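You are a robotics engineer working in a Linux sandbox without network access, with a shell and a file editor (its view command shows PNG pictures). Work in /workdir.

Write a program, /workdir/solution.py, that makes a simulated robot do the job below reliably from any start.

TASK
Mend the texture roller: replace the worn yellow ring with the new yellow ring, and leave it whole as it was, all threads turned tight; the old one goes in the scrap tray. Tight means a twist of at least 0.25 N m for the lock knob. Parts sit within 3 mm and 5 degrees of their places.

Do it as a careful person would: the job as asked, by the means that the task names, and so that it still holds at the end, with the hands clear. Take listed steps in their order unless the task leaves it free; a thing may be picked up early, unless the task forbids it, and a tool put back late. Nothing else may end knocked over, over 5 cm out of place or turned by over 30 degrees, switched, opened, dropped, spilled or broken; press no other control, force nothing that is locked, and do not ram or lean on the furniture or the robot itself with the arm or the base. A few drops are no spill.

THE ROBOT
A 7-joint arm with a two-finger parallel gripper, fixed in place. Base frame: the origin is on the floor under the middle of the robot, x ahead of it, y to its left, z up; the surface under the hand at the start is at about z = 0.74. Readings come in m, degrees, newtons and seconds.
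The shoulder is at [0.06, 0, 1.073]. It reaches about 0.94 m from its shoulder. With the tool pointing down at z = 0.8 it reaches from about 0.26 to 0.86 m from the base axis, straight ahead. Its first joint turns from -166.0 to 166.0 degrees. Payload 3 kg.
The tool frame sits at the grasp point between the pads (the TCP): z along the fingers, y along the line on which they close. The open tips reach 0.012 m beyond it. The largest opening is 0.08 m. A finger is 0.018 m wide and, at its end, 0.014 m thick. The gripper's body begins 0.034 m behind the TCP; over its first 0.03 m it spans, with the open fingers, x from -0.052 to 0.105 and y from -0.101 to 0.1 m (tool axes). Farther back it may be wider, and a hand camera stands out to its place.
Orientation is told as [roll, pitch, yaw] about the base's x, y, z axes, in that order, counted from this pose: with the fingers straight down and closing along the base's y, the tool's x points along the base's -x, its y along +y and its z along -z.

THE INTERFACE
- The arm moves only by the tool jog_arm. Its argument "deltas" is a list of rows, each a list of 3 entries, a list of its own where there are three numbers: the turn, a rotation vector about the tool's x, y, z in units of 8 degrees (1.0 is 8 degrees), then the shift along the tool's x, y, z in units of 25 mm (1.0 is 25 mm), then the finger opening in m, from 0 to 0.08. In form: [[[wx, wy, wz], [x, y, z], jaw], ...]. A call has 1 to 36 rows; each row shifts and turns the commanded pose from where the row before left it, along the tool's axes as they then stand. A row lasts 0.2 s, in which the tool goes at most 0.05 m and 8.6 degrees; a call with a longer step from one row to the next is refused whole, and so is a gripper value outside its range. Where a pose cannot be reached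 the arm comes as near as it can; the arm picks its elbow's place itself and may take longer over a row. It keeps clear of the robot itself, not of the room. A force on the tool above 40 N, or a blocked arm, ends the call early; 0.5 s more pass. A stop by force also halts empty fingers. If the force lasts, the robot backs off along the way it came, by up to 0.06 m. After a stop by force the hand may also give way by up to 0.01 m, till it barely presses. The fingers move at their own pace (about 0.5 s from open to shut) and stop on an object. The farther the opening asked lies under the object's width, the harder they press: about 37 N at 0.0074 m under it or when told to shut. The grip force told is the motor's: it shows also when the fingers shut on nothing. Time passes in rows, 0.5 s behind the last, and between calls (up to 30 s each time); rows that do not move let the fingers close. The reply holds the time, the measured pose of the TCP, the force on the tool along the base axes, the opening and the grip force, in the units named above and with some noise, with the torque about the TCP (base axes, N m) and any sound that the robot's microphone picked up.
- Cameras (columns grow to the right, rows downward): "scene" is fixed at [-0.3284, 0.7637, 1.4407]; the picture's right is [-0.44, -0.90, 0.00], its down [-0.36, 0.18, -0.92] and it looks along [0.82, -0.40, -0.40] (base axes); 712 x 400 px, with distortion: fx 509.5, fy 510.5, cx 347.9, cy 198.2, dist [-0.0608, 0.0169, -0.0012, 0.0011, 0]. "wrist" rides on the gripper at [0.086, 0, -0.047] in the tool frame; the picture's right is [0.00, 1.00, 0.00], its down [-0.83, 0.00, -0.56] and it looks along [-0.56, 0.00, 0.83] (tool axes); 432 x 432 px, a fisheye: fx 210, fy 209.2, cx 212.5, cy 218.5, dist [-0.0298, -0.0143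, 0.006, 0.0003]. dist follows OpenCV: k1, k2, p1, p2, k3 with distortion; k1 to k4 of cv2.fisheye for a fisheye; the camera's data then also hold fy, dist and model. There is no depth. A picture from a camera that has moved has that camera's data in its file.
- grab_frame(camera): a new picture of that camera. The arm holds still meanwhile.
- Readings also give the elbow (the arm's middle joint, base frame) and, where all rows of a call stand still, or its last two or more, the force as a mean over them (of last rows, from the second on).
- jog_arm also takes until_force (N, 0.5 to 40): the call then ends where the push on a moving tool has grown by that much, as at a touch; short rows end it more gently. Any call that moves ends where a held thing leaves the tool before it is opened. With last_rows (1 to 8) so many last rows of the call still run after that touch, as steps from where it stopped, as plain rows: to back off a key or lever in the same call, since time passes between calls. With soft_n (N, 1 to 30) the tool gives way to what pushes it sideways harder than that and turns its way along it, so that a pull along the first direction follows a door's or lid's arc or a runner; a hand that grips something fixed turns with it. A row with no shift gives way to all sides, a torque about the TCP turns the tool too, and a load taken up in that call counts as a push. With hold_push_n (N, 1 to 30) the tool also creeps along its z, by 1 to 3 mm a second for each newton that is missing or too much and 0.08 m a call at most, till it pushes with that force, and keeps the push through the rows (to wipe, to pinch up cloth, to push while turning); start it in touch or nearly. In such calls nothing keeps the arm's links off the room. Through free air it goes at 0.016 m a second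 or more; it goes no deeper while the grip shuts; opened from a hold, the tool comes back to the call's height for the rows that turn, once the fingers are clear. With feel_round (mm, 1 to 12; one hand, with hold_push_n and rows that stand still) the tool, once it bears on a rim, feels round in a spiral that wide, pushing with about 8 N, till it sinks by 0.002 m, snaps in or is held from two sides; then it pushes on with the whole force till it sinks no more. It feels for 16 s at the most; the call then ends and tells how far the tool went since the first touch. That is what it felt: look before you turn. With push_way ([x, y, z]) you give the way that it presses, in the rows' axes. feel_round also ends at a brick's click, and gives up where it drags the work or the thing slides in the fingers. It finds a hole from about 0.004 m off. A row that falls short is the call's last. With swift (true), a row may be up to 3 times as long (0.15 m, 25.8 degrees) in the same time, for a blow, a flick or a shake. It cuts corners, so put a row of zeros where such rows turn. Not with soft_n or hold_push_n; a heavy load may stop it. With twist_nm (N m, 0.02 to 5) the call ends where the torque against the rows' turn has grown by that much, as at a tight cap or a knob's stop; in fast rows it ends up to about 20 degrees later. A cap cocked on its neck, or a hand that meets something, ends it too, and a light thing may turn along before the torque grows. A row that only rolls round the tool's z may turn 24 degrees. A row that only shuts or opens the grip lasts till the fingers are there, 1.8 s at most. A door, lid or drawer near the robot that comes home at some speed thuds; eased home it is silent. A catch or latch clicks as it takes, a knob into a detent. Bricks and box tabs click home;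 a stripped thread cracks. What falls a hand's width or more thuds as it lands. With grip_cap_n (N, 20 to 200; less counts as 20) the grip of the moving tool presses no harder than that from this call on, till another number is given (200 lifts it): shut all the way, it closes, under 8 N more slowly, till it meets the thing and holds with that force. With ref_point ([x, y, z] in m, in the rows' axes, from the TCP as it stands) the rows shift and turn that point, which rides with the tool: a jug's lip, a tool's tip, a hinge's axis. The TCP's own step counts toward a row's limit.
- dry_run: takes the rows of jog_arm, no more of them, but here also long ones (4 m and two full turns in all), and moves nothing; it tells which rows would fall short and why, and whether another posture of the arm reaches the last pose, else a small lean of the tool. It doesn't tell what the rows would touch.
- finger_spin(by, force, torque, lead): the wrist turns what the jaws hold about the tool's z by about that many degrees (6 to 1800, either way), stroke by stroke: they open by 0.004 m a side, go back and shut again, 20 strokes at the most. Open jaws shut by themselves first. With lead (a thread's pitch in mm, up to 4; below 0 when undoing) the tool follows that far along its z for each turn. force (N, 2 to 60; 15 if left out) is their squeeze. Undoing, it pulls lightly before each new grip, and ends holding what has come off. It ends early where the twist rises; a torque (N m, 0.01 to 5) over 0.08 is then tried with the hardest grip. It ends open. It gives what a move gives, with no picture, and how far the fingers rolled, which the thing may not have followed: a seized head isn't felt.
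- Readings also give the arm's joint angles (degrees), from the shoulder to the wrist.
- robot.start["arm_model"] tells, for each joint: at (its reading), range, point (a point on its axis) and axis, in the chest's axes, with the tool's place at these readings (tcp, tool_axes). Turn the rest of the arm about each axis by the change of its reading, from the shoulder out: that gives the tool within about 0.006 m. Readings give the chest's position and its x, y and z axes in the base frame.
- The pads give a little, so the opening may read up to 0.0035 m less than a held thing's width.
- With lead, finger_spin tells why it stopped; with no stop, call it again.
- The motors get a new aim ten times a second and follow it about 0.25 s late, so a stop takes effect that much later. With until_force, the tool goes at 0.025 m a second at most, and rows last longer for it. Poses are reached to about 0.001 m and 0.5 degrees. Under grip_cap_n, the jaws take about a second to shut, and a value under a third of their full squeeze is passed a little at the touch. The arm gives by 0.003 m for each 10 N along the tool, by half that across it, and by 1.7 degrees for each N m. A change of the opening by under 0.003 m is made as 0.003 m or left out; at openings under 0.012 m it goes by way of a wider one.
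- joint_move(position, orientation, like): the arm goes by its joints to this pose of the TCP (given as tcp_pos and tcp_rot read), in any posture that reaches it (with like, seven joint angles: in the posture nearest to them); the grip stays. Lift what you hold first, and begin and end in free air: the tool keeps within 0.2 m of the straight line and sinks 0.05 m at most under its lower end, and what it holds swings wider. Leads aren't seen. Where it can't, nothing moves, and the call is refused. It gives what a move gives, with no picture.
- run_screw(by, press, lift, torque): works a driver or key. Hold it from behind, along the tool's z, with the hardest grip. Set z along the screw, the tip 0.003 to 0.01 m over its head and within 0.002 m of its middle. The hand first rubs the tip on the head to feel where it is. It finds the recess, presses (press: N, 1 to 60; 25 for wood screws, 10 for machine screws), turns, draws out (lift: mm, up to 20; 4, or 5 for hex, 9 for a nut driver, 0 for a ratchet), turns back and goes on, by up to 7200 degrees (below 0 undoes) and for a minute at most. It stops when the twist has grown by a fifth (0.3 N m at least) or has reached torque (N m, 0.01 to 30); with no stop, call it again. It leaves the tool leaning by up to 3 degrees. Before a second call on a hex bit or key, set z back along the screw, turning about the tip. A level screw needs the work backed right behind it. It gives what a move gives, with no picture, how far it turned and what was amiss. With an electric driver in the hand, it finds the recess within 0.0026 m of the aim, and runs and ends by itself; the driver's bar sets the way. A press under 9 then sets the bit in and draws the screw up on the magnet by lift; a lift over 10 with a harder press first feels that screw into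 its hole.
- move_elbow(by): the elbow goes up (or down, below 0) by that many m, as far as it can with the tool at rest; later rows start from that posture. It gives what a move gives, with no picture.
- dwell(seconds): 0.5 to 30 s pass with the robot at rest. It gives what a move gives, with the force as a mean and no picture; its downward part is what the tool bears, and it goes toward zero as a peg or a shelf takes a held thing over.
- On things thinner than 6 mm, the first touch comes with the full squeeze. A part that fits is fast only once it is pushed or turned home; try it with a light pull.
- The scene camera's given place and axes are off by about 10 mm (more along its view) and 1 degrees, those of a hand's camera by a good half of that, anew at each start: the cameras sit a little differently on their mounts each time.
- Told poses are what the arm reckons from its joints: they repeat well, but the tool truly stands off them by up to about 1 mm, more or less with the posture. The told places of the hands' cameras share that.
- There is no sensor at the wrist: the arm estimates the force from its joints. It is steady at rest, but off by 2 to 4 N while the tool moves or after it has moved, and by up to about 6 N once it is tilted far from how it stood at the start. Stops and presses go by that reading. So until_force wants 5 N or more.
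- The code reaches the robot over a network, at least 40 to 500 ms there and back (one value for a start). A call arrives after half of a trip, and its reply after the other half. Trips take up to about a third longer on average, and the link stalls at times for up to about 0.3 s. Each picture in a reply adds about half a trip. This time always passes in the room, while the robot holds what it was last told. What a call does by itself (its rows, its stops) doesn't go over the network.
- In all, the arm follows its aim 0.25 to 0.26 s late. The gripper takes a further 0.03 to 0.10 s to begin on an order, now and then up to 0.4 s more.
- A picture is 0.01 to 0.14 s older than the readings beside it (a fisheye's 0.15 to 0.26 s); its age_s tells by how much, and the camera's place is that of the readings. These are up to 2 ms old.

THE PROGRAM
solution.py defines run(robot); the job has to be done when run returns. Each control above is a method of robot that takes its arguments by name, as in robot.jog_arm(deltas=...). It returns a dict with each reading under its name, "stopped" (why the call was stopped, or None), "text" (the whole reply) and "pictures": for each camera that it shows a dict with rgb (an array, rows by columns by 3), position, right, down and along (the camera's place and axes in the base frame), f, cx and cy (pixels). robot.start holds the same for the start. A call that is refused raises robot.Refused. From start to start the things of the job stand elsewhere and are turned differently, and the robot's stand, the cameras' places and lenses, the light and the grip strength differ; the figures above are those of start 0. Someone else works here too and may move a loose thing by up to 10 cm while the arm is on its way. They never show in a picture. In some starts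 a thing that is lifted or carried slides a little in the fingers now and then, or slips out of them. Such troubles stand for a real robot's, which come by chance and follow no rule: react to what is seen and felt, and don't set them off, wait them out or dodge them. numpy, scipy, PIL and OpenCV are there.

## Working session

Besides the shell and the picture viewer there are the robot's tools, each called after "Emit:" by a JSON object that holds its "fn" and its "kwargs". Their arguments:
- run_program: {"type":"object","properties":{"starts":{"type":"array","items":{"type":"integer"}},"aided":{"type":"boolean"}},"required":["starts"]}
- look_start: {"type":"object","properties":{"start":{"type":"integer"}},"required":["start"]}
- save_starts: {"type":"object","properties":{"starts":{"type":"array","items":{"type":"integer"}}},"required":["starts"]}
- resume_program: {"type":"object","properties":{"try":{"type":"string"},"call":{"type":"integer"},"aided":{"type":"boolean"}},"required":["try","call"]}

Start 0 reads:
t: 0.0
tcp_pos: [0.36, 0.1308, 1.0889]
tcp_rot: [0.1, 0.0, 0.0]
ft_force: [0.0, 0.0, 0.0]
ft_torque: [0.0, 0.0, 0.0]
width: 0.08
finger_force: 0.1
joint angles: [57.3, -47.6, -29.1, 152.7, -22.1, 72.3, 43.8]
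elbow: [-0.006, -0.1769, 1.3389]
chest position: [-0.0002, -0.0001, 1.0731]
chest axes: [[1.0, 0.0, 0.0], [0.0, 1.0, 0.0], [0.0, 0.0, 1.0]]
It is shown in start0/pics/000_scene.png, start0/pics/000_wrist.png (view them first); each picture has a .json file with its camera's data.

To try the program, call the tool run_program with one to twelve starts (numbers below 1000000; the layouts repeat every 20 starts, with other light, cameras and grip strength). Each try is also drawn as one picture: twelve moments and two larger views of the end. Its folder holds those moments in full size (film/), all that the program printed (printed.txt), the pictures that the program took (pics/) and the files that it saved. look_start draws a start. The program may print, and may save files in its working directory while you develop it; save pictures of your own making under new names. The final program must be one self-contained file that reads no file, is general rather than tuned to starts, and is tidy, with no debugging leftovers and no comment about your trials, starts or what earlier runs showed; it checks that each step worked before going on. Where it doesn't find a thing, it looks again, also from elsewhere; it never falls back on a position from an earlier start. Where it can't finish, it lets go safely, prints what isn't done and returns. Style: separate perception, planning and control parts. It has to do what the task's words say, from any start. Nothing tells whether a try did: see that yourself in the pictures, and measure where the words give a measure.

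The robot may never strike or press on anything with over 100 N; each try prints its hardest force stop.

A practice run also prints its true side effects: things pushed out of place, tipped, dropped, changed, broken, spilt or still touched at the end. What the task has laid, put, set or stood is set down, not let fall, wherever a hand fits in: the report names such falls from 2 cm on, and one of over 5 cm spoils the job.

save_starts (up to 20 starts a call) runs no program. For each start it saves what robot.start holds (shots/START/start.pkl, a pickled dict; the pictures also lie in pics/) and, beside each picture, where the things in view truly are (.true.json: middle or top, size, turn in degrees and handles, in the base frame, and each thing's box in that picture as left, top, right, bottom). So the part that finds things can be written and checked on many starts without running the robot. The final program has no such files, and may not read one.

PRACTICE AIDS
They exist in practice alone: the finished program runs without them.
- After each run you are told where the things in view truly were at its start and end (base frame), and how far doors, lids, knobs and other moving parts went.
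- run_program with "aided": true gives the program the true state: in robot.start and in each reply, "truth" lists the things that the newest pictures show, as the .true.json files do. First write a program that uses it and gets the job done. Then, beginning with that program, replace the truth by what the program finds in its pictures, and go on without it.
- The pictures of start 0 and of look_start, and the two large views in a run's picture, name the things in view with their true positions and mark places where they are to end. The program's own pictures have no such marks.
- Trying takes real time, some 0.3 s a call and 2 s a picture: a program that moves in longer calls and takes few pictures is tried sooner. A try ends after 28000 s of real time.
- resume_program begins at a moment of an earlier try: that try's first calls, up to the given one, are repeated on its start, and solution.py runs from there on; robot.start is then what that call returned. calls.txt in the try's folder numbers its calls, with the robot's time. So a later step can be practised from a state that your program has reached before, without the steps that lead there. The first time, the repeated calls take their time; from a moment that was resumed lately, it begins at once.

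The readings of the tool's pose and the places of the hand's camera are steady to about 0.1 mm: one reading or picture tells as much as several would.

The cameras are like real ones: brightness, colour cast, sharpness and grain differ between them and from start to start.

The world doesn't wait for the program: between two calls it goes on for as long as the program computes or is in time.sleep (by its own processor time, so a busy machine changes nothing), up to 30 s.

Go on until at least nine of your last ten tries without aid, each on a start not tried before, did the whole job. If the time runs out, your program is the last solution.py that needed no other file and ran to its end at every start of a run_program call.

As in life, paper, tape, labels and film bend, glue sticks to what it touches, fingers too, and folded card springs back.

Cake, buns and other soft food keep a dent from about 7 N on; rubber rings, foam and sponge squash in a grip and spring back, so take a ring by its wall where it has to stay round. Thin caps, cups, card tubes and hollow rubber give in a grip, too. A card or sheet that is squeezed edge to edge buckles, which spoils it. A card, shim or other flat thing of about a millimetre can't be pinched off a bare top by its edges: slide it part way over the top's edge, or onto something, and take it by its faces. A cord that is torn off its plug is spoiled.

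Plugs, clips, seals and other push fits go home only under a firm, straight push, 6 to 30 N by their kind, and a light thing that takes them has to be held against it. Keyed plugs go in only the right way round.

```bash
cd /workdir; ls -laR . | head -50; cat start0/pics/*.json; nproc; free -g; python3 -V; python3 -c "import cv2, scipy, numpy; print(cv2.__version__, scipy.__version__, numpy.__version__)"
```

```text
.:
total 16
drwxr-xr-x  4 agent agent 4096 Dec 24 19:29 .
drwxr-xr-x 22 root  root  4096 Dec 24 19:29 ..
drwxr-xr-x  2 agent agent 4096 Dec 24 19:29 pics
drwxr-xr-x  3 agent agent 4096 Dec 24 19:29 start0

./pics:
total 8
drwxr-xr-x 2 agent agent 4096 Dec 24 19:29 .
drwxr-xr-x 4 agent agent 4096 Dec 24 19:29 ..

./start0:
total 12
drwxr-xr-x 3 agent agent 4096 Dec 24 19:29 .
drwxr-xr-x 4 agent agent 4096 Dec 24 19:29 ..
drwxr-xr-x 2 agent agent 4096 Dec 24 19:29 pics

./start0/pics:
total 636
drwxr-xr-x 2 agent agent   4096 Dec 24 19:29 .
drwxr-xr-x 3 agent agent   4096 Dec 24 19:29 ..
-rw-r--r-- 1 agent agent    279 Jan  1  1970 000_scene.json
-rw-r--r-- 1 agent agent 368366 Jan  1  1970 000_scene.png
-rw-r--r-- 1 agent agent    271 Jan  1  1970 000_wrist.json
-rw-r--r-- 1 agent agent 264701 Jan  1  1970 000_wrist.png
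{"position": [-0.3284, 0.7637, 1.4407], "right": [-0.4395, -0.8982, 0.0], "down": [-0.3594, 0.1759, -0.9165], "along": [0.8232, -0.4028, -0.4001], "f": 509.5, "cx": 347.9, "cy": 198.2, "fy": 510.5, "dist": [-0.0608, 0.0169, -0.0012, 0.0011, 0], "model": "radial", "age_s": 0.086}{"position": [0.2738, 0.1304, 1.1364], "right": [0.0012, 1.0, 0.0007], "down": [0.827, -0.0014, 0.5622], "along": [0.5622, -0.0001, -0.8271], "f": 210.0, "cx": 212.5, "cy": 218.5, "fy": 209.2, "dist": [-0.0298, -0.0143, 0.006, 0.0003], "model": "fisheye", "age_s": 0.198}2
               total        used        free      shared  buff/cache   available
Mem:               3           0           3           0           0           3
Swap:              0           0           0
Python 3.13.15
4.12.0 1.16.1 2.3.5
```

View /workdir/start0/pics/000_scene.png

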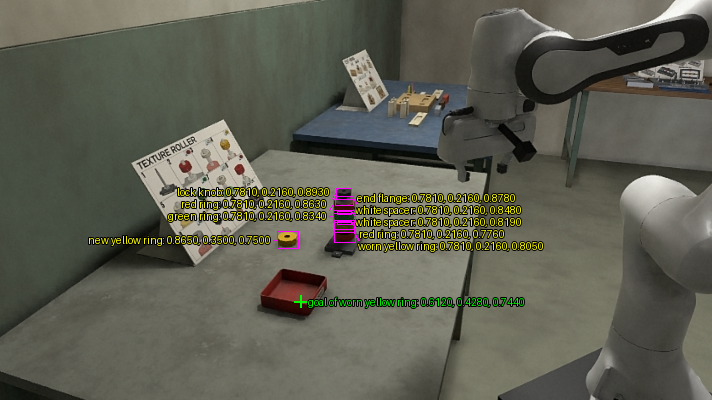

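View /workdir/start0/pics/000_wrist.png

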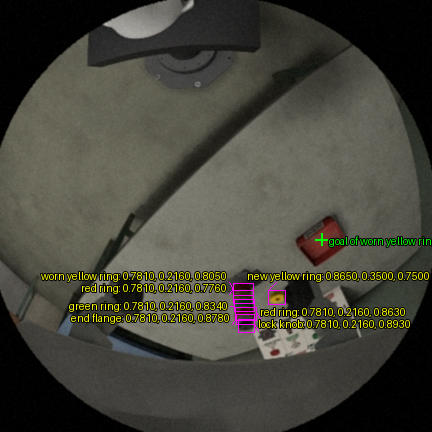

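Emit:
{"fn": "save_starts", "kwargs": {"starts": [0,1,2,3,4,5,6,7,8,9,10,11,12,13,14,15,16,17,18,19]}}

```text
shots/0: start.pkl, pics/000_scene.true.json, pics/000_wrist.true.json
shots/1: start.pkl, pics/000_scene.true.json, pics/000_wrist.true.json
shots/2: start.pkl, pics/000_scene.true.json, pics/000_wrist.true.json
shots/3: start.pkl, pics/000_scene.true.json, pics/000_wrist.true.json
shots/4: start.pkl, pics/000_scene.true.json, pics/000_wrist.true.json
shots/5: start.pkl, pics/000_scene.true.json, pics/000_wrist.true.json
shots/6: start.pkl, pics/000_scene.true.json, pics/000_wrist.true.json
shots/7: start.pkl, pics/000_scene.true.json, pics/000_wrist.true.json
shots/8: start.pkl, pics/000_scene.true.json, pics/000_wrist.true.json
shots/9: start.pkl, pics/000_scene.true.json, pics/000_wrist.true.json
shots/10: start.pkl, pics/000_scene.true.json, pics/000_wrist.true.json
shots/11: start.pkl, pics/000_scene.true.json, pics/000_wrist.true.json
shots/12: start.pkl, pics/000_scene.true.json, pics/000_wrist.true.json
shots/13: start.pkl, pics/000_scene.true.json, pics/000_wrist.true.json
shots/14: start.pkl, pics/000_scene.true.json, pics/000_wrist.true.json
shots/15: start.pkl, pics/000_scene.true.json, pics/000_wrist.true.json
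shots/16: start.pkl, pics/000_scene.true.json, pics/000_wrist.true.json
shots/17: start.pkl, pics/000_scene.true.json, pics/000_wrist.true.json
shots/18: start.pkl, pics/000_scene.true.json, pics/000_wrist.true.json
shots/19: start.pkl, pics/000_scene.true.json, pics/000_wrist.true.json
```

```bash
cd /workdir; ls shots/0 shots/0/pics; cat shots/0/pics/000_scene.true.json; echo; python3 -c "
import pickle
s=pickle.load(open('shots/0/start.pkl','rb'))
for k,v in s.items():
    if k=='pictures':
        for c,p in v.items(): print(c,{a:(b if a!='rgb' else b.shape) for a,b in p.items()})
    else: print(k,v)
"
```

```text
shots/0:
pics
start.pkl

shots/0/pics:
000_scene.json
000_scene.png
000_scene.true.json
000_wrist.json
000_wrist.png
000_wrist.true.json
{"time_s": 0.0, "things": [{"name": "red ring", "centre": [0.781, 0.216, 0.776], "size": [0.055, 0.055, 0.02], "yaw": -45.0, "tilt": 0, "foot_top_z": [0.766, 0.786], "box": [334, 229, 355, 242]}, {"name": "new yellow ring", "centre": [0.865, 0.35, 0.75], "size": [0.055, 0.055, 0.02], "yaw": 142.0, "tilt": 0, "foot_top_z": [0.74, 0.76], "box": [277, 231, 298, 248]}, {"name": "white spacer", "centre": [0.781, 0.216, 0.819], "size": [0.04, 0.04, 0.009], "yaw": -45.0, "tilt": 0, "foot_top_z": [0.815, 0.824], "box": [337, 221, 351, 224]}, {"name": "green ring", "centre": [0.781, 0.216, 0.834], "size": [0.055, 0.055, 0.02], "yaw": -45.0, "tilt": 0, "foot_top_z": [0.824, 0.844], "box": [333, 210, 355, 222]}, {"name": "white spacer", "centre": [0.781, 0.216, 0.848], "size": [0.04, 0.04, 0.009], "yaw": -45.0, "tilt": 0, "foot_top_z": [0.844, 0.853], "box": [337, 211, 351, 214]}, {"name": "red ring", "centre": [0.781, 0.216, 0.863], "size": [0.055, 0.055, 0.02], "yaw": -45.0, "tilt": 0, "foot_top_z": [0.853, 0.873], "box": [333,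 199, 355, 213]}, {"name": "end flange", "centre": [0.781, 0.216, 0.878], "size": [0.048, 0.048, 0.01], "yaw": -45.0, "tilt": 0, "foot_top_z": [0.873, 0.883], "box": [335, 196, 353, 205]}, {"name": "lock knob", "centre": [0.781, 0.216, 0.893], "size": [0.04, 0.04, 0.02], "yaw": -45.0, "tilt": 0, "foot_top_z": [0.883, 0.903], "box": [336, 188, 351, 199]}, {"name": "worn yellow ring", "centre": [0.781, 0.216, 0.805], "size": [0.055, 0.055, 0.02], "yaw": -45.0, "tilt": 0, "foot_top_z": [0.795, 0.815], "box": [334, 220, 354, 232]}, {"name": "scrap tray", "top": [0.612, 0.428, 0.744], "size": [0.114, 0.114], "yaw": -45.0}]}
stopped None
text t: 0.0
tcp_pos: [0.36, 0.1308, 1.0889]
tcp_rot: [0.1, 0.0, 0.0]
ft_force: [0.0, 0.0, 0.0]
ft_torque: [0.0, 0.0, 0.0]
width: 0.08
finger_force: 0.1
joint angles: [57.3, -47.6, -29.1, 152.7, -22.1, 72.3, 43.8]
elbow: [-0.006, -0.1769, 1.3389]
chest position: [-0.0002, -0.0001, 1.0731]
chest axes: [[1.0, 0.0, 0.0], [0.0, 1.0, 0.0], [0.0, 0.0, 1.0]]
t 0.0
tcp_pos [0.36, 0.1308, 1.0889]
tcp_rot [0.1, 0.0, 0.0]
ft_force [0.0, 0.0, 0.0]
ft_torque [0.0, 0.0, 0.0]
width 0.08
finger_force 0.1
joint angles [57.3, -47.6, -29.1, 152.7, -22.1, 72.3, 43.8]
elbow [-0.006, -0.1769, 1.3389]
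chest position [-0.0002, -0.0001, 1.0731]
chest axes [[1.0, 0.0, 0.0], [0.0, 1.0, 0.0], [0.0, 0.0, 1.0]]
scene {'position': array([-0.3284,  0.7637,  1.4407]), 'right': array([-0.4395, -0.8982,  0.    ]), 'down': array([-0.3594,  0.1759, -0.9165]), 'along': array([ 0.8232, -0.4028, -0.4001]), 'f': 509.5, 'cx': 347.9, 'cy': 198.2, 'fy': 510.5, 'dist': array([-0.0608,  0.0169, -0.0012,  0.0011,  0.    ]), 'model': 'radial', 'age_s': 0.086, 'rgb': (400, 712, 3)}
wrist {'position': array([0.2738, 0.1304, 1.1364]), 'right': array([1.2e-03, 1.0e+00, 7.0e-04]), 'down': array([ 0.827 , -0.0014,  0.5622]), 'along': array([ 5.622e-01, -1.000e-04, -8.271e-01]), 'f': 210.0, 'cx': 212.5, 'cy': 218.5, 'fy': 209.2, 'dist': array([-0.0298, -0.0143,  0.006 ,  0.0003]), 'model': 'fisheye', 'age_s': 0.198, 'rgb': (432, 432, 3)}
arm_model {'at': [57.3, -47.62, -29.06, 152.71, -22.09, 72.31, 43.82], 'range': [[-164.0, 164.0], [-99.0, 99.0], [-164.0, 164.0], [6.0, 174.0], [-164.0, 164.0], [-33.0, 179.0], [-209.0, 119.0]], 'point': [[0.06, 0.0, 0.0], [0.06, 0.0, 0.0], [-0.0661, -0.1964, 0.213], [-0.0061, -0.1772, 0.2663], [0.2963, 0.0697, 0.2227], [0.2963, 0.0697, 0.2227], [0.3599, 0.1307, 0.1158]], 'axis': [[0.0, 0.0, 1.0], [-0.8415, 0.5402, 0.0], [-0.399, -0.6216, 0.6741], [-0.5587, 0.7477, 0.3588], [0.688, 0.6594, -0.3031], [-0.6919, 0.722, 0.0005], [0.0003, 0.0009, -1.0]], 'slides': [False, False, False, False, False, False, False], 'tcp': [0.3599, 0.1307, 0.0158], 'tool_axes': [[-1.0, 0.0008, -0.0003], [0.0008, 1.0, 0.0009], [0.0003, 0.0009, -1.0]]}
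```

```bash
cd /workdir; python3 -c "
import json,pickle
import numpy as np
for i in range(20):
    t=json.load(open(f'shots/{i}/pics/000_scene.true.json'))['things']
    w=json.load(open(f'shots/{i}/pics/000_wrist.true.json'))['things']
    s=pickle.load(open(f'shots/{i}/start.pkl','rb'))
    print('==',i,'tcp',s['tcp_pos'],s['tcp_rot'],'cam',s['pictures']['scene']['position'], len(t),len(w))
    for x in sorted(t,key=lambda x:x.get('centre',x.get('top'))[2]):
        p=x.get('centre',x.get('top'))
        print('   ',x['name'],p,x['size'],x['yaw'],x.get('foot_top_z'),'r=%.3f'%np.hypot(p[0],p[1]))
"

```

```text
== 0 tcp [0.36, 0.1308, 1.0889] [0.1, 0.0, 0.0] cam [-0.3284  0.7637  1.4407] 10 10
    scrap tray [0.612, 0.428, 0.744] [0.114, 0.114] -45.0 None r=0.747
    new yellow ring [0.865, 0.35, 0.75] [0.055, 0.055, 0.02] 142.0 [0.74, 0.76] r=0.933
    red ring [0.781, 0.216, 0.776] [0.055, 0.055, 0.02] -45.0 [0.766, 0.786] r=0.810
    worn yellow ring [0.781, 0.216, 0.805] [0.055, 0.055, 0.02] -45.0 [0.795, 0.815] r=0.810
    white spacer [0.781, 0.216, 0.819] [0.04, 0.04, 0.009] -45.0 [0.815, 0.824] r=0.810
    green ring [0.781, 0.216, 0.834] [0.055, 0.055, 0.02] -45.0 [0.824, 0.844] r=0.810
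    white spacer [0.781, 0.216, 0.848] [0.04, 0.04, 0.009] -45.0 [0.844, 0.853] r=0.810
    red ring [0.781, 0.216, 0.863] [0.055, 0.055, 0.02] -45.0 [0.853, 0.873] r=0.810
    end flange [0.781, 0.216, 0.878] [0.048, 0.048, 0.01] -45.0 [0.873, 0.883] r=0.810
    lock knob [0.781, 0.216, 0.893] [0.04, 0.04, 0.02] -45.0 [0.883, 0.903] r=0.810
== 1 tcp [0.3231, 0.3617, 1.1039] [0.0, 0.0, 0.0] cam [-0.6799 -0.008   1.4332] 10 10
    scrap tray [0.03, 0.785, 0.744] [0.114, 0.114] 0.0 None r=0.786
    new yellow ring [0.417, 0.71, 0.75] [0.055, 0.055, 0.02] 29.0 [0.74, 0.76] r=0.823
    red ring [0.3, 0.755, 0.776] [0.055, 0.055, 0.02] 0.0 [0.766, 0.786] r=0.812
    worn yellow ring [0.3, 0.755, 0.805] [0.055, 0.055, 0.02] 0.0 [0.795, 0.815] r=0.812
    white spacer [0.3, 0.755, 0.819] [0.04, 0.04, 0.009] 0.0 [0.815, 0.824] r=0.812
    green ring [0.3, 0.755, 0.834] [0.055, 0.055, 0.02] 0.0 [0.824, 0.844] r=0.812
    white spacer [0.3, 0.755, 0.848] [0.04, 0.04, 0.009] 0.0 [0.844, 0.853] r=0.812
    red ring [0.3, 0.755, 0.863] [0.055, 0.055, 0.02] 0.0 [0.853, 0.873] r=0.812
    end flange [0.3, 0.755, 0.878] [0.048, 0.048, 0.01] 0.0 [0.873, 0.883] r=0.812
    lock knob [0.3, 0.755, 0.893] [0.04, 0.04, 0.02] 0.0 [0.883, 0.903] r=0.812
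== 2 tcp [-0.0483, 0.4322, 1.1708] [0.0, 0.0, -0.1] cam [-0.6618  1.1699  1.2643] 11 11
    scrap tray [0.188, 0.781, 0.744] [0.114, 0.114] -45.0 None r=0.803
    new yellow ring [0.684, 0.446, 0.75] [0.055, 0.055, 0.02] 119.0 [0.74, 0.76] r=0.817
    red ring [0.357, 0.569, 0.776] [0.055, 0.055, 0.02] -45.0 [0.766, 0.786] r=0.672
    white spacer [0.357, 0.569, 0.79] [0.04, 0.04, 0.009] -45.0 [0.786, 0.795] r=0.672
    worn yellow ring [0.357, 0.569, 0.805] [0.055, 0.055, 0.02] -45.0 [0.795, 0.815] r=0.672
    white spacer [0.357, 0.569, 0.819] [0.04, 0.04, 0.009] -45.0 [0.815, 0.824] r=0.672
    green ring [0.357, 0.569, 0.834] [0.055, 0.055, 0.02] -45.0 [0.824, 0.844] r=0.672
    white spacer [0.357, 0.569, 0.848] [0.04, 0.04, 0.009] -45.0 [0.844, 0.853] r=0.672
    red ring [0.357, 0.569, 0.863] [0.055, 0.055, 0.02] -45.0 [0.853, 0.873] r=0.672
    end flange [0.357, 0.569, 0.878] [0.048, 0.048, 0.01] -45.0 [0.873, 0.883] r=0.672
    lock knob [0.357, 0.569, 0.893] [0.04, 0.04, 0.02] -45.0 [0.883, 0.903] r=0.672
== 3 tcp [0.3522, 0.3336, 1.0828] [0.0, 0.0, 0.1] cam [-0.9247  0.6926  1.1685] 11 11
    scrap tray [0.187, 0.781, 0.744] [0.114, 0.114] -45.0 None r=0.803
    new yellow ring [0.283, 0.448, 0.75] [0.055, 0.055, 0.02] 57.0 [0.74, 0.76] r=0.530
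    red ring [0.357, 0.569, 0.776] [0.055, 0.055, 0.02] -45.0 [0.766, 0.786] r=0.672
    white spacer [0.357, 0.569, 0.79] [0.04, 0.04, 0.009] -45.0 [0.786, 0.795] r=0.672
    worn yellow ring [0.357, 0.569, 0.805] [0.055, 0.055, 0.02] -45.0 [0.795, 0.815] r=0.672
    white spacer [0.357, 0.569, 0.819] [0.04, 0.04, 0.009] -45.0 [0.815, 0.824] r=0.672
    green ring [0.357, 0.569, 0.834] [0.055, 0.055, 0.02] -45.0 [0.824, 0.844] r=0.672
    white spacer [0.357, 0.569, 0.848] [0.04, 0.04, 0.009] -45.0 [0.844, 0.853] r=0.672
    red ring [0.357, 0.569, 0.863] [0.055, 0.055, 0.02] -45.0 [0.853, 0.873] r=0.672
    end flange [0.357, 0.569, 0.878] [0.048, 0.048, 0.01] -45.0 [0.873, 0.883] r=0.672
    lock knob [0.357, 0.569, 0.893] [0.04, 0.04, 0.02] -45.0 [0.883, 0.903] r=0.672
== 4 tcp [0.1031, -0.3824, 1.1731] [0.0, 0.0, 0.0] cam [0.9004 0.1629 1.1069] 11 11
    scrap tray [0.534, -0.364, 0.744] [0.114, 0.114] -135.0 None r=0.646
    new yellow ring [0.368, -0.654, 0.75] [0.055, 0.055, 0.02] 145.0 [0.74, 0.76] r=0.750
    red ring [0.322, -0.534, 0.776] [0.055, 0.055, 0.02] -135.0 [0.766, 0.786] r=0.624
    white spacer [0.322, -0.534, 0.79] [0.04, 0.04, 0.009] -135.0 [0.786, 0.795] r=0.624
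    worn yellow ring [0.322, -0.534, 0.805] [0.055, 0.055, 0.02] -135.0 [0.795, 0.815] r=0.624
    white spacer [0.322, -0.534, 0.819] [0.04, 0.04, 0.009] -135.0 [0.815, 0.824] r=0.624
    green ring [0.322, -0.534, 0.834] [0.055, 0.055, 0.02] -135.0 [0.824, 0.844] r=0.624
    white spacer [0.322, -0.534, 0.848] [0.04, 0.04, 0.009] -135.0 [0.844, 0.853] r=0.624
    red ring [0.322, -0.534, 0.863] [0.055, 0.055, 0.02] -135.0 [0.853, 0.873] r=0.624
    end flange [0.322, -0.534, 0.878] [0.048, 0.048, 0.01] -135.0 [0.873, 0.883] r=0.624
    lock knob [0.322, -0.534, 0.893] [0.04, 0.04, 0.02] -135.0 [0.883, 0.903] r=0.624
== 5 tcp [0.3551, 0.2046, 1.1431] [-0.1, 0.0, 0.1] cam [1.552  0.3889 1.2156] 11 11
    scrap tray [0.08, 0.685, 0.744] [0.114, 0.114] 0.0 None r=0.690
    new yellow ring [0.323, 0.771, 0.75] [0.055, 0.055, 0.02] 64.0 [0.74, 0.76] r=0.836
    red ring [0.35, 0.655, 0.776] [0.055, 0.055, 0.02] 0.0 [0.766, 0.786] r=0.743
    white spacer [0.35, 0.655, 0.79] [0.04, 0.04, 0.009] 0.0 [0.786, 0.795] r=0.743
    worn yellow ring [0.35, 0.655, 0.805] [0.055, 0.055, 0.02] 0.0 [0.795, 0.815] r=0.743
    white spacer [0.35, 0.655, 0.819] [0.04, 0.04, 0.009] 0.0 [0.815, 0.824] r=0.743
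    green ring [0.35, 0.655, 0.834] [0.055, 0.055, 0.02] 0.0 [0.824, 0.844] r=0.743
    white spacer [0.35, 0.655, 0.848] [0.04, 0.04, 0.009] 0.0 [0.844, 0.853] r=0.743
    red ring [0.35, 0.655, 0.863] [0.055, 0.055, 0.02] 0.0 [0.853, 0.873] r=0.743
    end flange [0.35, 0.655, 0.878] [0.048, 0.048, 0.01] 0.0 [0.873, 0.883] r=0.743
    lock knob [0.35, 0.655, 0.893] [0.04, 0.04, 0.02] 0.0 [0.883, 0.903] r=0.743
== 6 tcp [0.5275, -0.0866, 1.0802] [0.0, 0.0, -0.1] cam [-0.0416  0.8543  1.1666] 12 12
    scrap tray [0.585, 0.07, 0.744] [0.114, 0.114] -90.0 None r=0.589
    new yellow ring [0.557, -0.335, 0.75] [0.055, 0.055, 0.02] -59.0 [0.74, 0.76] r=0.650
    scrap tray [0.585, 0.07, 0.757] [0.12, 0.12, 0.034] -90.0 [0.74, 0.774] r=0.589
    red ring [0.555, -0.2, 0.776] [0.055, 0.055, 0.02] -90.0 [0.766, 0.786] r=0.590
    white spacer [0.555, -0.2, 0.79] [0.04, 0.04, 0.009] -90.0 [0.786, 0.795] r=0.590
    worn yellow ring [0.555, -0.2, 0.805] [0.055, 0.055, 0.02] -90.0 [0.795, 0.815] r=0.590
    white spacer [0.555, -0.2, 0.819] [0.04, 0.04, 0.009] -90.0 [0.815, 0.824] r=0.590
    green ring [0.555, -0.2, 0.834] [0.055, 0.055, 0.02] -90.0 [0.824, 0.844] r=0.590
    white spacer [0.555, -0.2, 0.848] [0.04, 0.04, 0.009] -90.0 [0.844, 0.853] r=0.590
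    red ring [0.555, -0.2, 0.863] [0.055, 0.055, 0.02] -90.0 [0.853, 0.873] r=0.590
    end flange [0.555, -0.2, 0.878] [0.048, 0.048, 0.01] -90.0 [0.873, 0.883] r=0.590
    lock knob [0.555, -0.2, 0.893] [0.04, 0.04, 0.02] -90.0 [0.883, 0.903] r=0.590
== 7 tcp [0.4067, -0.0341, 1.1446] [0.1, -0.2, -0.1] cam [0.2407 0.6353 1.1155] 11 11
    scrap tray [0.785, 0.07, 0.744] [0.114, 0.114] -90.0 None r=0.788
    new yellow ring [0.631, -0.096, 0.75] [0.055, 0.055, 0.02] -174.0 [0.74, 0.76] r=0.638
    red ring [0.755, -0.2, 0.776] [0.055, 0.055, 0.02] -90.0 [0.766, 0.786] r=0.781
    white spacer [0.755, -0.2, 0.79] [0.04, 0.04, 0.009] -90.0 [0.786, 0.795] r=0.781
    worn yellow ring [0.755, -0.2, 0.805] [0.055, 0.055, 0.02] -90.0 [0.795, 0.815] r=0.781
    white spacer [0.755, -0.2, 0.819] [0.04, 0.04, 0.009] -90.0 [0.815, 0.824] r=0.781
    green ring [0.755, -0.2, 0.834] [0.055, 0.055, 0.02] -90.0 [0.824, 0.844] r=0.781
    white spacer [0.755, -0.2, 0.848] [0.04, 0.04, 0.009] -90.0 [0.844, 0.853] r=0.781
    red ring [0.755, -0.2, 0.863] [0.055, 0.055, 0.02] -90.0 [0.853, 0.873] r=0.781
    end flange [0.755, -0.2, 0.878] [0.048, 0.048, 0.01] -90.0 [0.873, 0.883] r=0.781
    lock knob [0.755, -0.2, 0.893] [0.04, 0.04, 0.02] -90.0 [0.883, 0.903] r=0.781
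== 8 tcp [0.4408, -0.0365, 1.1358] [0.0, 0.0, 0.0] cam [-0.5574  0.6903  1.4844] 10 10
    scrap tray [0.4, 0.569, 0.744] [0.114, 0.114] -45.0 None r=0.696
    new yellow ring [0.79, 0.123, 0.75] [0.055, 0.055, 0.02] 174.0 [0.74, 0.76] r=0.800
    red ring [0.569, 0.357, 0.776] [0.055, 0.055, 0.02] -45.0 [0.766, 0.786] r=0.672
    worn yellow ring [0.569, 0.357, 0.805] [0.055, 0.055, 0.02] -45.0 [0.795, 0.815] r=0.672
    white spacer [0.569, 0.357, 0.819] [0.04, 0.04, 0.009] -45.0 [0.815, 0.824] r=0.672
    green ring [0.569, 0.357, 0.834] [0.055, 0.055, 0.02] -45.0 [0.824, 0.844] r=0.672
    white spacer [0.569, 0.357, 0.848] [0.04, 0.04, 0.009] -45.0 [0.844, 0.853] r=0.672
    red ring [0.569, 0.357, 0.863] [0.055, 0.055, 0.02] -45.0 [0.853, 0.873] r=0.672
    end flange [0.569, 0.357, 0.878] [0.048, 0.048, 0.01] -45.0 [0.873, 0.883] r=0.672
    lock knob [0.569, 0.357, 0.893] [0.04, 0.04, 0.02] -45.0 [0.883, 0.903] r=0.672
== 9 tcp [0.5027, 0.0261, 1.1713] [0.1, 0.0, -0.2] cam [ 0.501  -0.414   1.2423] 11 11
    scrap tray [0.4, 0.64, 0.744] [0.114, 0.114] -45.0 None r=0.755
    new yellow ring [0.683, 0.363, 0.75] [0.055, 0.055, 0.02] 106.0 [0.74, 0.76] r=0.773
    red ring [0.569, 0.428, 0.776] [0.055, 0.055, 0.02] -45.0 [0.766, 0.786] r=0.712
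    white spacer [0.569, 0.428, 0.79] [0.04, 0.04, 0.009] -45.0 [0.786, 0.795] r=0.712
    worn yellow ring [0.569, 0.428, 0.805] [0.055, 0.055, 0.02] -45.0 [0.795, 0.815] r=0.712
    white spacer [0.569, 0.428, 0.819] [0.04, 0.04, 0.009] -45.0 [0.815, 0.824] r=0.712
    green ring [0.569, 0.428, 0.834] [0.055, 0.055, 0.02] -45.0 [0.824, 0.844] r=0.712
    white spacer [0.569, 0.428, 0.848] [0.04, 0.04, 0.009] -45.0 [0.844, 0.853] r=0.712
    red ring [0.569, 0.428, 0.863] [0.055, 0.055, 0.02] -45.0 [0.853, 0.873] r=0.712
    end flange [0.569, 0.428, 0.878] [0.048, 0.048, 0.01] -45.0 [0.873, 0.883] r=0.712
    lock knob [0.569, 0.428, 0.893] [0.04, 0.04, 0.02] -45.0 [0.883, 0.903] r=0.712
== 10 tcp [0.2601, 0.4027, 1.1463] [0.0, 0.0, 0.1] cam [-0.7323  0.0252  1.2115] 11 11
    scrap tray [0.03, 0.735, 0.744] [0.114, 0.114] 0.0 None r=0.736
    new yellow ring [0.365, 0.823, 0.75] [0.055, 0.055, 0.02] 114.0 [0.74, 0.76] r=0.900
    red ring [0.3, 0.705, 0.776] [0.055, 0.055, 0.02] 0.0 [0.766, 0.786] r=0.766
    white spacer [0.3, 0.705, 0.79] [0.04, 0.04, 0.009] 0.0 [0.786, 0.795] r=0.766
    worn yellow ring [0.3, 0.705, 0.805] [0.055, 0.055, 0.02] 0.0 [0.795, 0.815] r=0.766
    white spacer [0.3, 0.705, 0.819] [0.04, 0.04, 0.009] 0.0 [0.815, 0.824] r=0.766
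    green ring [0.3, 0.705, 0.834] [0.055, 0.055, 0.02] 0.0 [0.824, 0.844] r=0.766
    white spacer [0.3, 0.705, 0.848] [0.04, 0.04, 0.009] 0.0 [0.844, 0.853] r=0.766
    red ring [0.3, 0.705, 0.863] [0.055, 0.055, 0.02] 0.0 [0.853, 0.873] r=0.766
    end flange [0.3, 0.705, 0.878] [0.048, 0.048, 0.01] 0.0 [0.873, 0.883] r=0.766
    lock knob [0.3, 0.705, 0.893] [0.04, 0.04, 0.02] 0.0 [0.883, 0.903] r=0.766
== 11 tcp [-0.151, 0.4541, 1.1698] [0.0, 0.0, 0.0] cam [-0.9992  0.361   1.2165] 11 11
    scrap tray [-0.02, 0.785, 0.744] [0.114, 0.114] 0.0 None r=0.785
    new yellow ring [0.322, 0.663, 0.75] [0.055, 0.055, 0.02] 78.0 [0.74, 0.76] r=0.737
    red ring [0.25, 0.755, 0.776] [0.055, 0.055, 0.02] 0.0 [0.766, 0.786] r=0.795
    white spacer [0.25, 0.755, 0.79] [0.04, 0.04, 0.009] 0.0 [0.786, 0.795] r=0.795
    worn yellow ring [0.25, 0.755, 0.805] [0.055, 0.055, 0.02] 0.0 [0.795, 0.815] r=0.795
    white spacer [0.25, 0.755, 0.819] [0.04, 0.04, 0.009] 0.0 [0.815, 0.824] r=0.795
    green ring [0.25, 0.755, 0.834] [0.055, 0.055, 0.02] 0.0 [0.824, 0.844] r=0.795
    white spacer [0.25, 0.755, 0.848] [0.04, 0.04, 0.009] 0.0 [0.844, 0.853] r=0.795
    red ring [0.25, 0.755, 0.863] [0.055, 0.055, 0.02] 0.0 [0.853, 0.873] r=0.795
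    end flange [0.25, 0.755, 0.878] [0.048, 0.048, 0.01] 0.0 [0.873, 0.883] r=0.795
    lock knob [0.25, 0.755, 0.893] [0.04, 0.04, 0.02] 0.0 [0.883, 0.903] r=0.795
== 12 tcp [0.3096, -0.3139, 1.1364] [0.0, 0.1, 0.0] cam [0.8992 0.9536 1.2002] 12 12
    scrap tray [0.463, -0.435, 0.744] [0.114, 0.114] -135.0 None r=0.635
    new yellow ring [0.211, -0.524, 0.75] [0.055, 0.055, 0.02] 44.0 [0.74, 0.76] r=0.565
    scrap tray [0.463, -0.435, 0.757] [0.12, 0.12, 0.034] -135.0 [0.74, 0.774] r=0.635
    red ring [0.251, -0.605, 0.776] [0.055, 0.055, 0.02] -135.0 [0.766, 0.786] r=0.655
    white spacer [0.251, -0.605, 0.79] [0.04, 0.04, 0.009] -135.0 [0.786, 0.795] r=0.655
    worn yellow ring [0.251, -0.605, 0.805] [0.055, 0.055, 0.02] -135.0 [0.795, 0.815] r=0.655
    white spacer [0.251, -0.605, 0.819] [0.04, 0.04, 0.009] -135.0 [0.815, 0.824] r=0.655
    green ring [0.251, -0.605, 0.834] [0.055, 0.055, 0.02] -135.0 [0.824, 0.844] r=0.655
    white spacer [0.251, -0.605, 0.848] [0.04, 0.04, 0.009] -135.0 [0.844, 0.853] r=0.655
    red ring [0.251, -0.605, 0.863] [0.055, 0.055, 0.02] -135.0 [0.853, 0.873] r=0.655
    end flange [0.251, -0.605, 0.878] [0.048, 0.048, 0.01] -135.0 [0.873, 0.883] r=0.655
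    lock knob [0.251, -0.605, 0.893] [0.04, 0.04, 0.02] -135.0 [0.883, 0.903] r=0.655
== 13 tcp [-0.1136, 0.4498, 1.0859] [0.0, 0.0, 0.1] cam [-0.6947 -0.1656  1.1428] 11 11
    scrap tray [0.03, 0.685, 0.744] [0.114, 0.114] 0.0 None r=0.686
    scrap tray [0.03, 0.685, 0.757] [0.12, 0.12, 0.034] 0.0 [0.74, 0.774] r=0.686
    red ring [0.3, 0.655, 0.776] [0.055, 0.055, 0.02] 0.0 [0.766, 0.786] r=0.720
    white spacer [0.3, 0.655, 0.79] [0.04, 0.04, 0.009] 0.0 [0.786, 0.795] r=0.720
    worn yellow ring [0.3, 0.655, 0.805] [0.055, 0.055, 0.02] 0.0 [0.795, 0.815] r=0.720
    white spacer [0.3, 0.655, 0.819] [0.04, 0.04, 0.009] 0.0 [0.815, 0.824] r=0.720
    green ring [0.3, 0.655, 0.834] [0.055, 0.055, 0.02] 0.0 [0.824, 0.844] r=0.720
    white spacer [0.3, 0.655, 0.848] [0.04, 0.04, 0.009] 0.0 [0.844, 0.853] r=0.720
    red ring [0.3, 0.655, 0.863] [0.055, 0.055, 0.02] 0.0 [0.853, 0.873] r=0.720
    end flange [0.3, 0.655, 0.878] [0.048, 0.048, 0.01] 0.0 [0.873, 0.883] r=0.720
    lock knob [0.3, 0.655, 0.893] [0.04, 0.04, 0.02] 0.0 [0.883, 0.903] r=0.720
== 14 tcp [0.2307, 0.51, 1.1842] [0.0, 0.0, 0.1] cam [-0.7147 -0.0511  1.1578] 11 11
    scrap tray [-0.02, 0.685, 0.744] [0.114, 0.114] 0.0 None r=0.685
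    new yellow ring [0.488, 0.635, 0.75] [0.055, 0.055, 0.02] 27.0 [0.74, 0.76] r=0.801
    red ring [0.25, 0.655, 0.776] [0.055, 0.055, 0.02] 0.0 [0.766, 0.786] r=0.701
    white spacer [0.25, 0.655, 0.79] [0.04, 0.04, 0.009] 0.0 [0.786, 0.795] r=0.701
    worn yellow ring [0.25, 0.655, 0.805] [0.055, 0.055, 0.02] 0.0 [0.795, 0.815] r=0.701
    white spacer [0.25, 0.655, 0.819] [0.04, 0.04, 0.009] 0.0 [0.815, 0.824] r=0.701
    green ring [0.25, 0.655, 0.834] [0.055, 0.055, 0.02] 0.0 [0.824, 0.844] r=0.701
    white spacer [0.25, 0.655, 0.848] [0.04, 0.04, 0.009] 0.0 [0.844, 0.853] r=0.701
    red ring [0.25, 0.655, 0.863] [0.055, 0.055, 0.02] 0.0 [0.853, 0.873] r=0.701
    end flange [0.25, 0.655, 0.878] [0.048, 0.048, 0.01] 0.0 [0.873, 0.883] r=0.701
    lock knob [0.25, 0.655, 0.893] [0.04, 0.04, 0.02] 0.0 [0.883, 0.903] r=0.701
== 15 tcp [0.2501, -0.4326, 1.1619] [0.0, 0.0, 0.0] cam [0.5902 0.4803 1.2055] 11 11
    scrap tray [0.534, -0.576, 0.744] [0.114, 0.114] -135.0 None r=0.785
    new yellow ring [0.448, -0.79, 0.75] [0.055, 0.055, 0.02] -4.0 [0.74, 0.76] r=0.908
    red ring [0.322, -0.746, 0.776] [0.055, 0.055, 0.02] -135.0 [0.766, 0.786] r=0.813
    white spacer [0.322, -0.746, 0.79] [0.04, 0.04, 0.009] -135.0 [0.786, 0.795] r=0.813
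    worn yellow ring [0.322, -0.746, 0.805] [0.055, 0.055, 0.02] -135.0 [0.795, 0.815] r=0.813
    white spacer [0.322, -0.746, 0.819] [0.04, 0.04, 0.009] -135.0 [0.815, 0.824] r=0.813
    green ring [0.322, -0.746, 0.834] [0.055, 0.055, 0.02] -135.0 [0.824, 0.844] r=0.813
    white spacer [0.322, -0.746, 0.848] [0.04, 0.04, 0.009] -135.0 [0.844, 0.853] r=0.813
    red ring [0.322, -0.746, 0.863] [0.055, 0.055, 0.02] -135.0 [0.853, 0.873] r=0.813
    end flange [0.322, -0.746, 0.878] [0.048, 0.048, 0.01] -135.0 [0.873, 0.883] r=0.813
    lock knob [0.322, -0.746, 0.893] [0.04, 0.04, 0.02] -135.0 [0.883, 0.903] r=0.813
== 16 tcp [0.2805, 0.4214, 1.1362] [0.0, 0.0, 0.0] cam [-0.2358  0.3768  1.1214] 11 11
    scrap tray [0.47, 0.569, 0.744] [0.114, 0.114] -45.0 None r=0.738
    new yellow ring [0.754, 0.225, 0.75] [0.055, 0.055, 0.02] -27.0 [0.74, 0.76] r=0.787
    red ring [0.64, 0.357, 0.776] [0.055, 0.055, 0.02] -45.0 [0.766, 0.786] r=0.733
    white spacer [0.64, 0.357, 0.79] [0.04, 0.04, 0.009] -45.0 [0.786, 0.795] r=0.733
    worn yellow ring [0.64, 0.357, 0.805] [0.055, 0.055, 0.02] -45.0 [0.795, 0.815] r=0.733
    white spacer [0.64, 0.357, 0.819] [0.04, 0.04, 0.009] -45.0 [0.815, 0.824] r=0.733
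    green ring [0.64, 0.357, 0.834] [0.055, 0.055, 0.02] -45.0 [0.824, 0.844] r=0.733
    white spacer [0.64, 0.357, 0.848] [0.04, 0.04, 0.009] -45.0 [0.844, 0.853] r=0.733
    red ring [0.64, 0.357, 0.863] [0.055, 0.055, 0.02] -45.0 [0.853, 0.873] r=0.733
    end flange [0.64, 0.357, 0.878] [0.048, 0.048, 0.01] -45.0 [0.873, 0.883] r=0.733
    lock knob [0.64, 0.357, 0.893] [0.04, 0.04, 0.02] -45.0 [0.883, 0.903] r=0.733
== 17 tcp [0.1142, 0.4302, 1.1176] [0.0, 0.0, 0.0] cam [-0.7472  0.0676  1.3557] 11 11
    scrap tray [0.08, 0.735, 0.744] [0.114, 0.114] 0.0 None r=0.739
    new yellow ring [0.267, 0.576, 0.75] [0.055, 0.055, 0.02] 135.0 [0.74, 0.76] r=0.635
    red ring [0.35, 0.705, 0.776] [0.055, 0.055, 0.02] 0.0 [0.766, 0.786] r=0.787
    white spacer [0.35, 0.705, 0.79] [0.04, 0.04, 0.009] 0.0 [0.786, 0.795] r=0.787
    worn yellow ring [0.35, 0.705, 0.805] [0.055, 0.055, 0.02] 0.0 [0.795, 0.815] r=0.787
    white spacer [0.35, 0.705, 0.819] [0.04, 0.04, 0.009] 0.0 [0.815, 0.824] r=0.787
    green ring [0.35, 0.705, 0.834] [0.055, 0.055, 0.02] 0.0 [0.824, 0.844] r=0.787
    white spacer [0.35, 0.705, 0.848] [0.04, 0.04, 0.009] 0.0 [0.844, 0.853] r=0.787
    red ring [0.35, 0.705, 0.863] [0.055, 0.055, 0.02] 0.0 [0.853, 0.873] r=0.787
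    end flange [0.35, 0.705, 0.878] [0.048, 0.048, 0.01] 0.0 [0.873, 0.883] r=0.787
    lock knob [0.35, 0.705, 0.893] [0.04, 0.04, 0.02] 0.0 [0.883, 0.903] r=0.787
== 18 tcp [0.439, -0.0293, 1.0978] [0.0, 0.0, 0.0] cam [0.2035 0.7855 1.2261] 11 11
    scrap tray [0.685, 0.32, 0.744] [0.114, 0.114] -90.0 None r=0.756
    new yellow ring [0.819, -0.015, 0.75] [0.055, 0.055, 0.02] 102.0 [0.74, 0.76] r=0.819
    red ring [0.655, 0.05, 0.776] [0.055, 0.055, 0.02] -90.0 [0.766, 0.786] r=0.657
    white spacer [0.655, 0.05, 0.79] [0.04, 0.04, 0.009] -90.0 [0.786, 0.795] r=0.657
    worn yellow ring [0.655, 0.05, 0.805] [0.055, 0.055, 0.02] -90.0 [0.795, 0.815] r=0.657
    white spacer [0.655, 0.05, 0.819] [0.04, 0.04, 0.009] -90.0 [0.815, 0.824] r=0.657
    green ring [0.655, 0.05, 0.834] [0.055, 0.055, 0.02] -90.0 [0.824, 0.844] r=0.657
    white spacer [0.655, 0.05, 0.848] [0.04, 0.04, 0.009] -90.0 [0.844, 0.853] r=0.657
    red ring [0.655, 0.05, 0.863] [0.055, 0.055, 0.02] -90.0 [0.853, 0.873] r=0.657
    end flange [0.655, 0.05, 0.878] [0.048, 0.048, 0.01] -90.0 [0.873, 0.883] r=0.657
    lock knob [0.655, 0.05, 0.893] [0.04, 0.04, 0.02] -90.0 [0.883, 0.903] r=0.657
== 19 tcp [0.5239, -0.023, 1.1863] [0.0, 0.0, 0.1] cam [-0.4415  0.691   1.375 ] 11 11
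    scrap tray [0.541, 0.498, 0.744] [0.114, 0.114] -45.0 None r=0.735
    new yellow ring [0.722, 0.063, 0.75] [0.055, 0.055, 0.02] 8.0 [0.74, 0.76] r=0.725
    red ring [0.711, 0.286, 0.776] [0.055, 0.055, 0.02] -45.0 [0.766, 0.786] r=0.766
    white spacer [0.711, 0.286, 0.79] [0.04, 0.04, 0.009] -45.0 [0.786, 0.795] r=0.766
    worn yellow ring [0.711, 0.286, 0.805] [0.055, 0.055, 0.02] -45.0 [0.795, 0.815] r=0.766
    white spacer [0.711, 0.286, 0.819] [0.04, 0.04, 0.009] -45.0 [0.815, 0.824] r=0.766
    green ring [0.711, 0.286, 0.834] [0.055, 0.055, 0.02] -45.0 [0.824, 0.844] r=0.766
    white spacer [0.711, 0.286, 0.848] [0.04, 0.04, 0.009] -45.0 [0.844, 0.853] r=0.766
    red ring [0.711, 0.286, 0.863] [0.055, 0.055, 0.02] -45.0 [0.853, 0.873] r=0.766
    end flange [0.711, 0.286, 0.878] [0.048, 0.048, 0.01] -45.0 [0.873, 0.883] r=0.766
    lock knob [0.711, 0.286, 0.893] [0.04, 0.04, 0.02] -45.0 [0.883, 0.903] r=0.766
```

```bash
cd /workdir; mkdir -p view; python3 -c "
import cv2,numpy as np
for k in range(2):
    ims=[cv2.imread(f'shots/{i}/pics/000_scene.png') for i in range(k*10,k*10+10)]
    print([i.shape for i in ims])
    ims=[cv2.resize(i,(712,400)) for i in ims]
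    ims+= [np.zeros_like(ims[0])]*2
    cv2.imwrite(f'view/scene{k}.png',np.vstack([np.hstack(ims[r*3:r*3+3]) for r in range(4)]))
ims=[cv2.resize(cv2.imread(f'shots/{i}/pics/000_wrist.png'),(432,432)) for i in range(20)]
cv2.imwrite(f'view/wrist.png',np.vstack([np.hstack(ims[r*5:r*5+5]) for r in range(4)]))
"

```

```text
[(400, 712, 3), (400, 712, 3), (400, 712, 3), (400, 712, 3), (400, 712, 3), (400, 712, 3), (400, 712, 3), (400, 712, 3), (400, 712, 3), (400, 712, 3)]
[(400, 712, 3), (400, 712, 3), (400, 712, 3), (400, 712, 3), (400, 712, 3), (400, 712, 3), (400, 712, 3), (400, 712, 3), (400, 712, 3), (400, 712, 3)]
```

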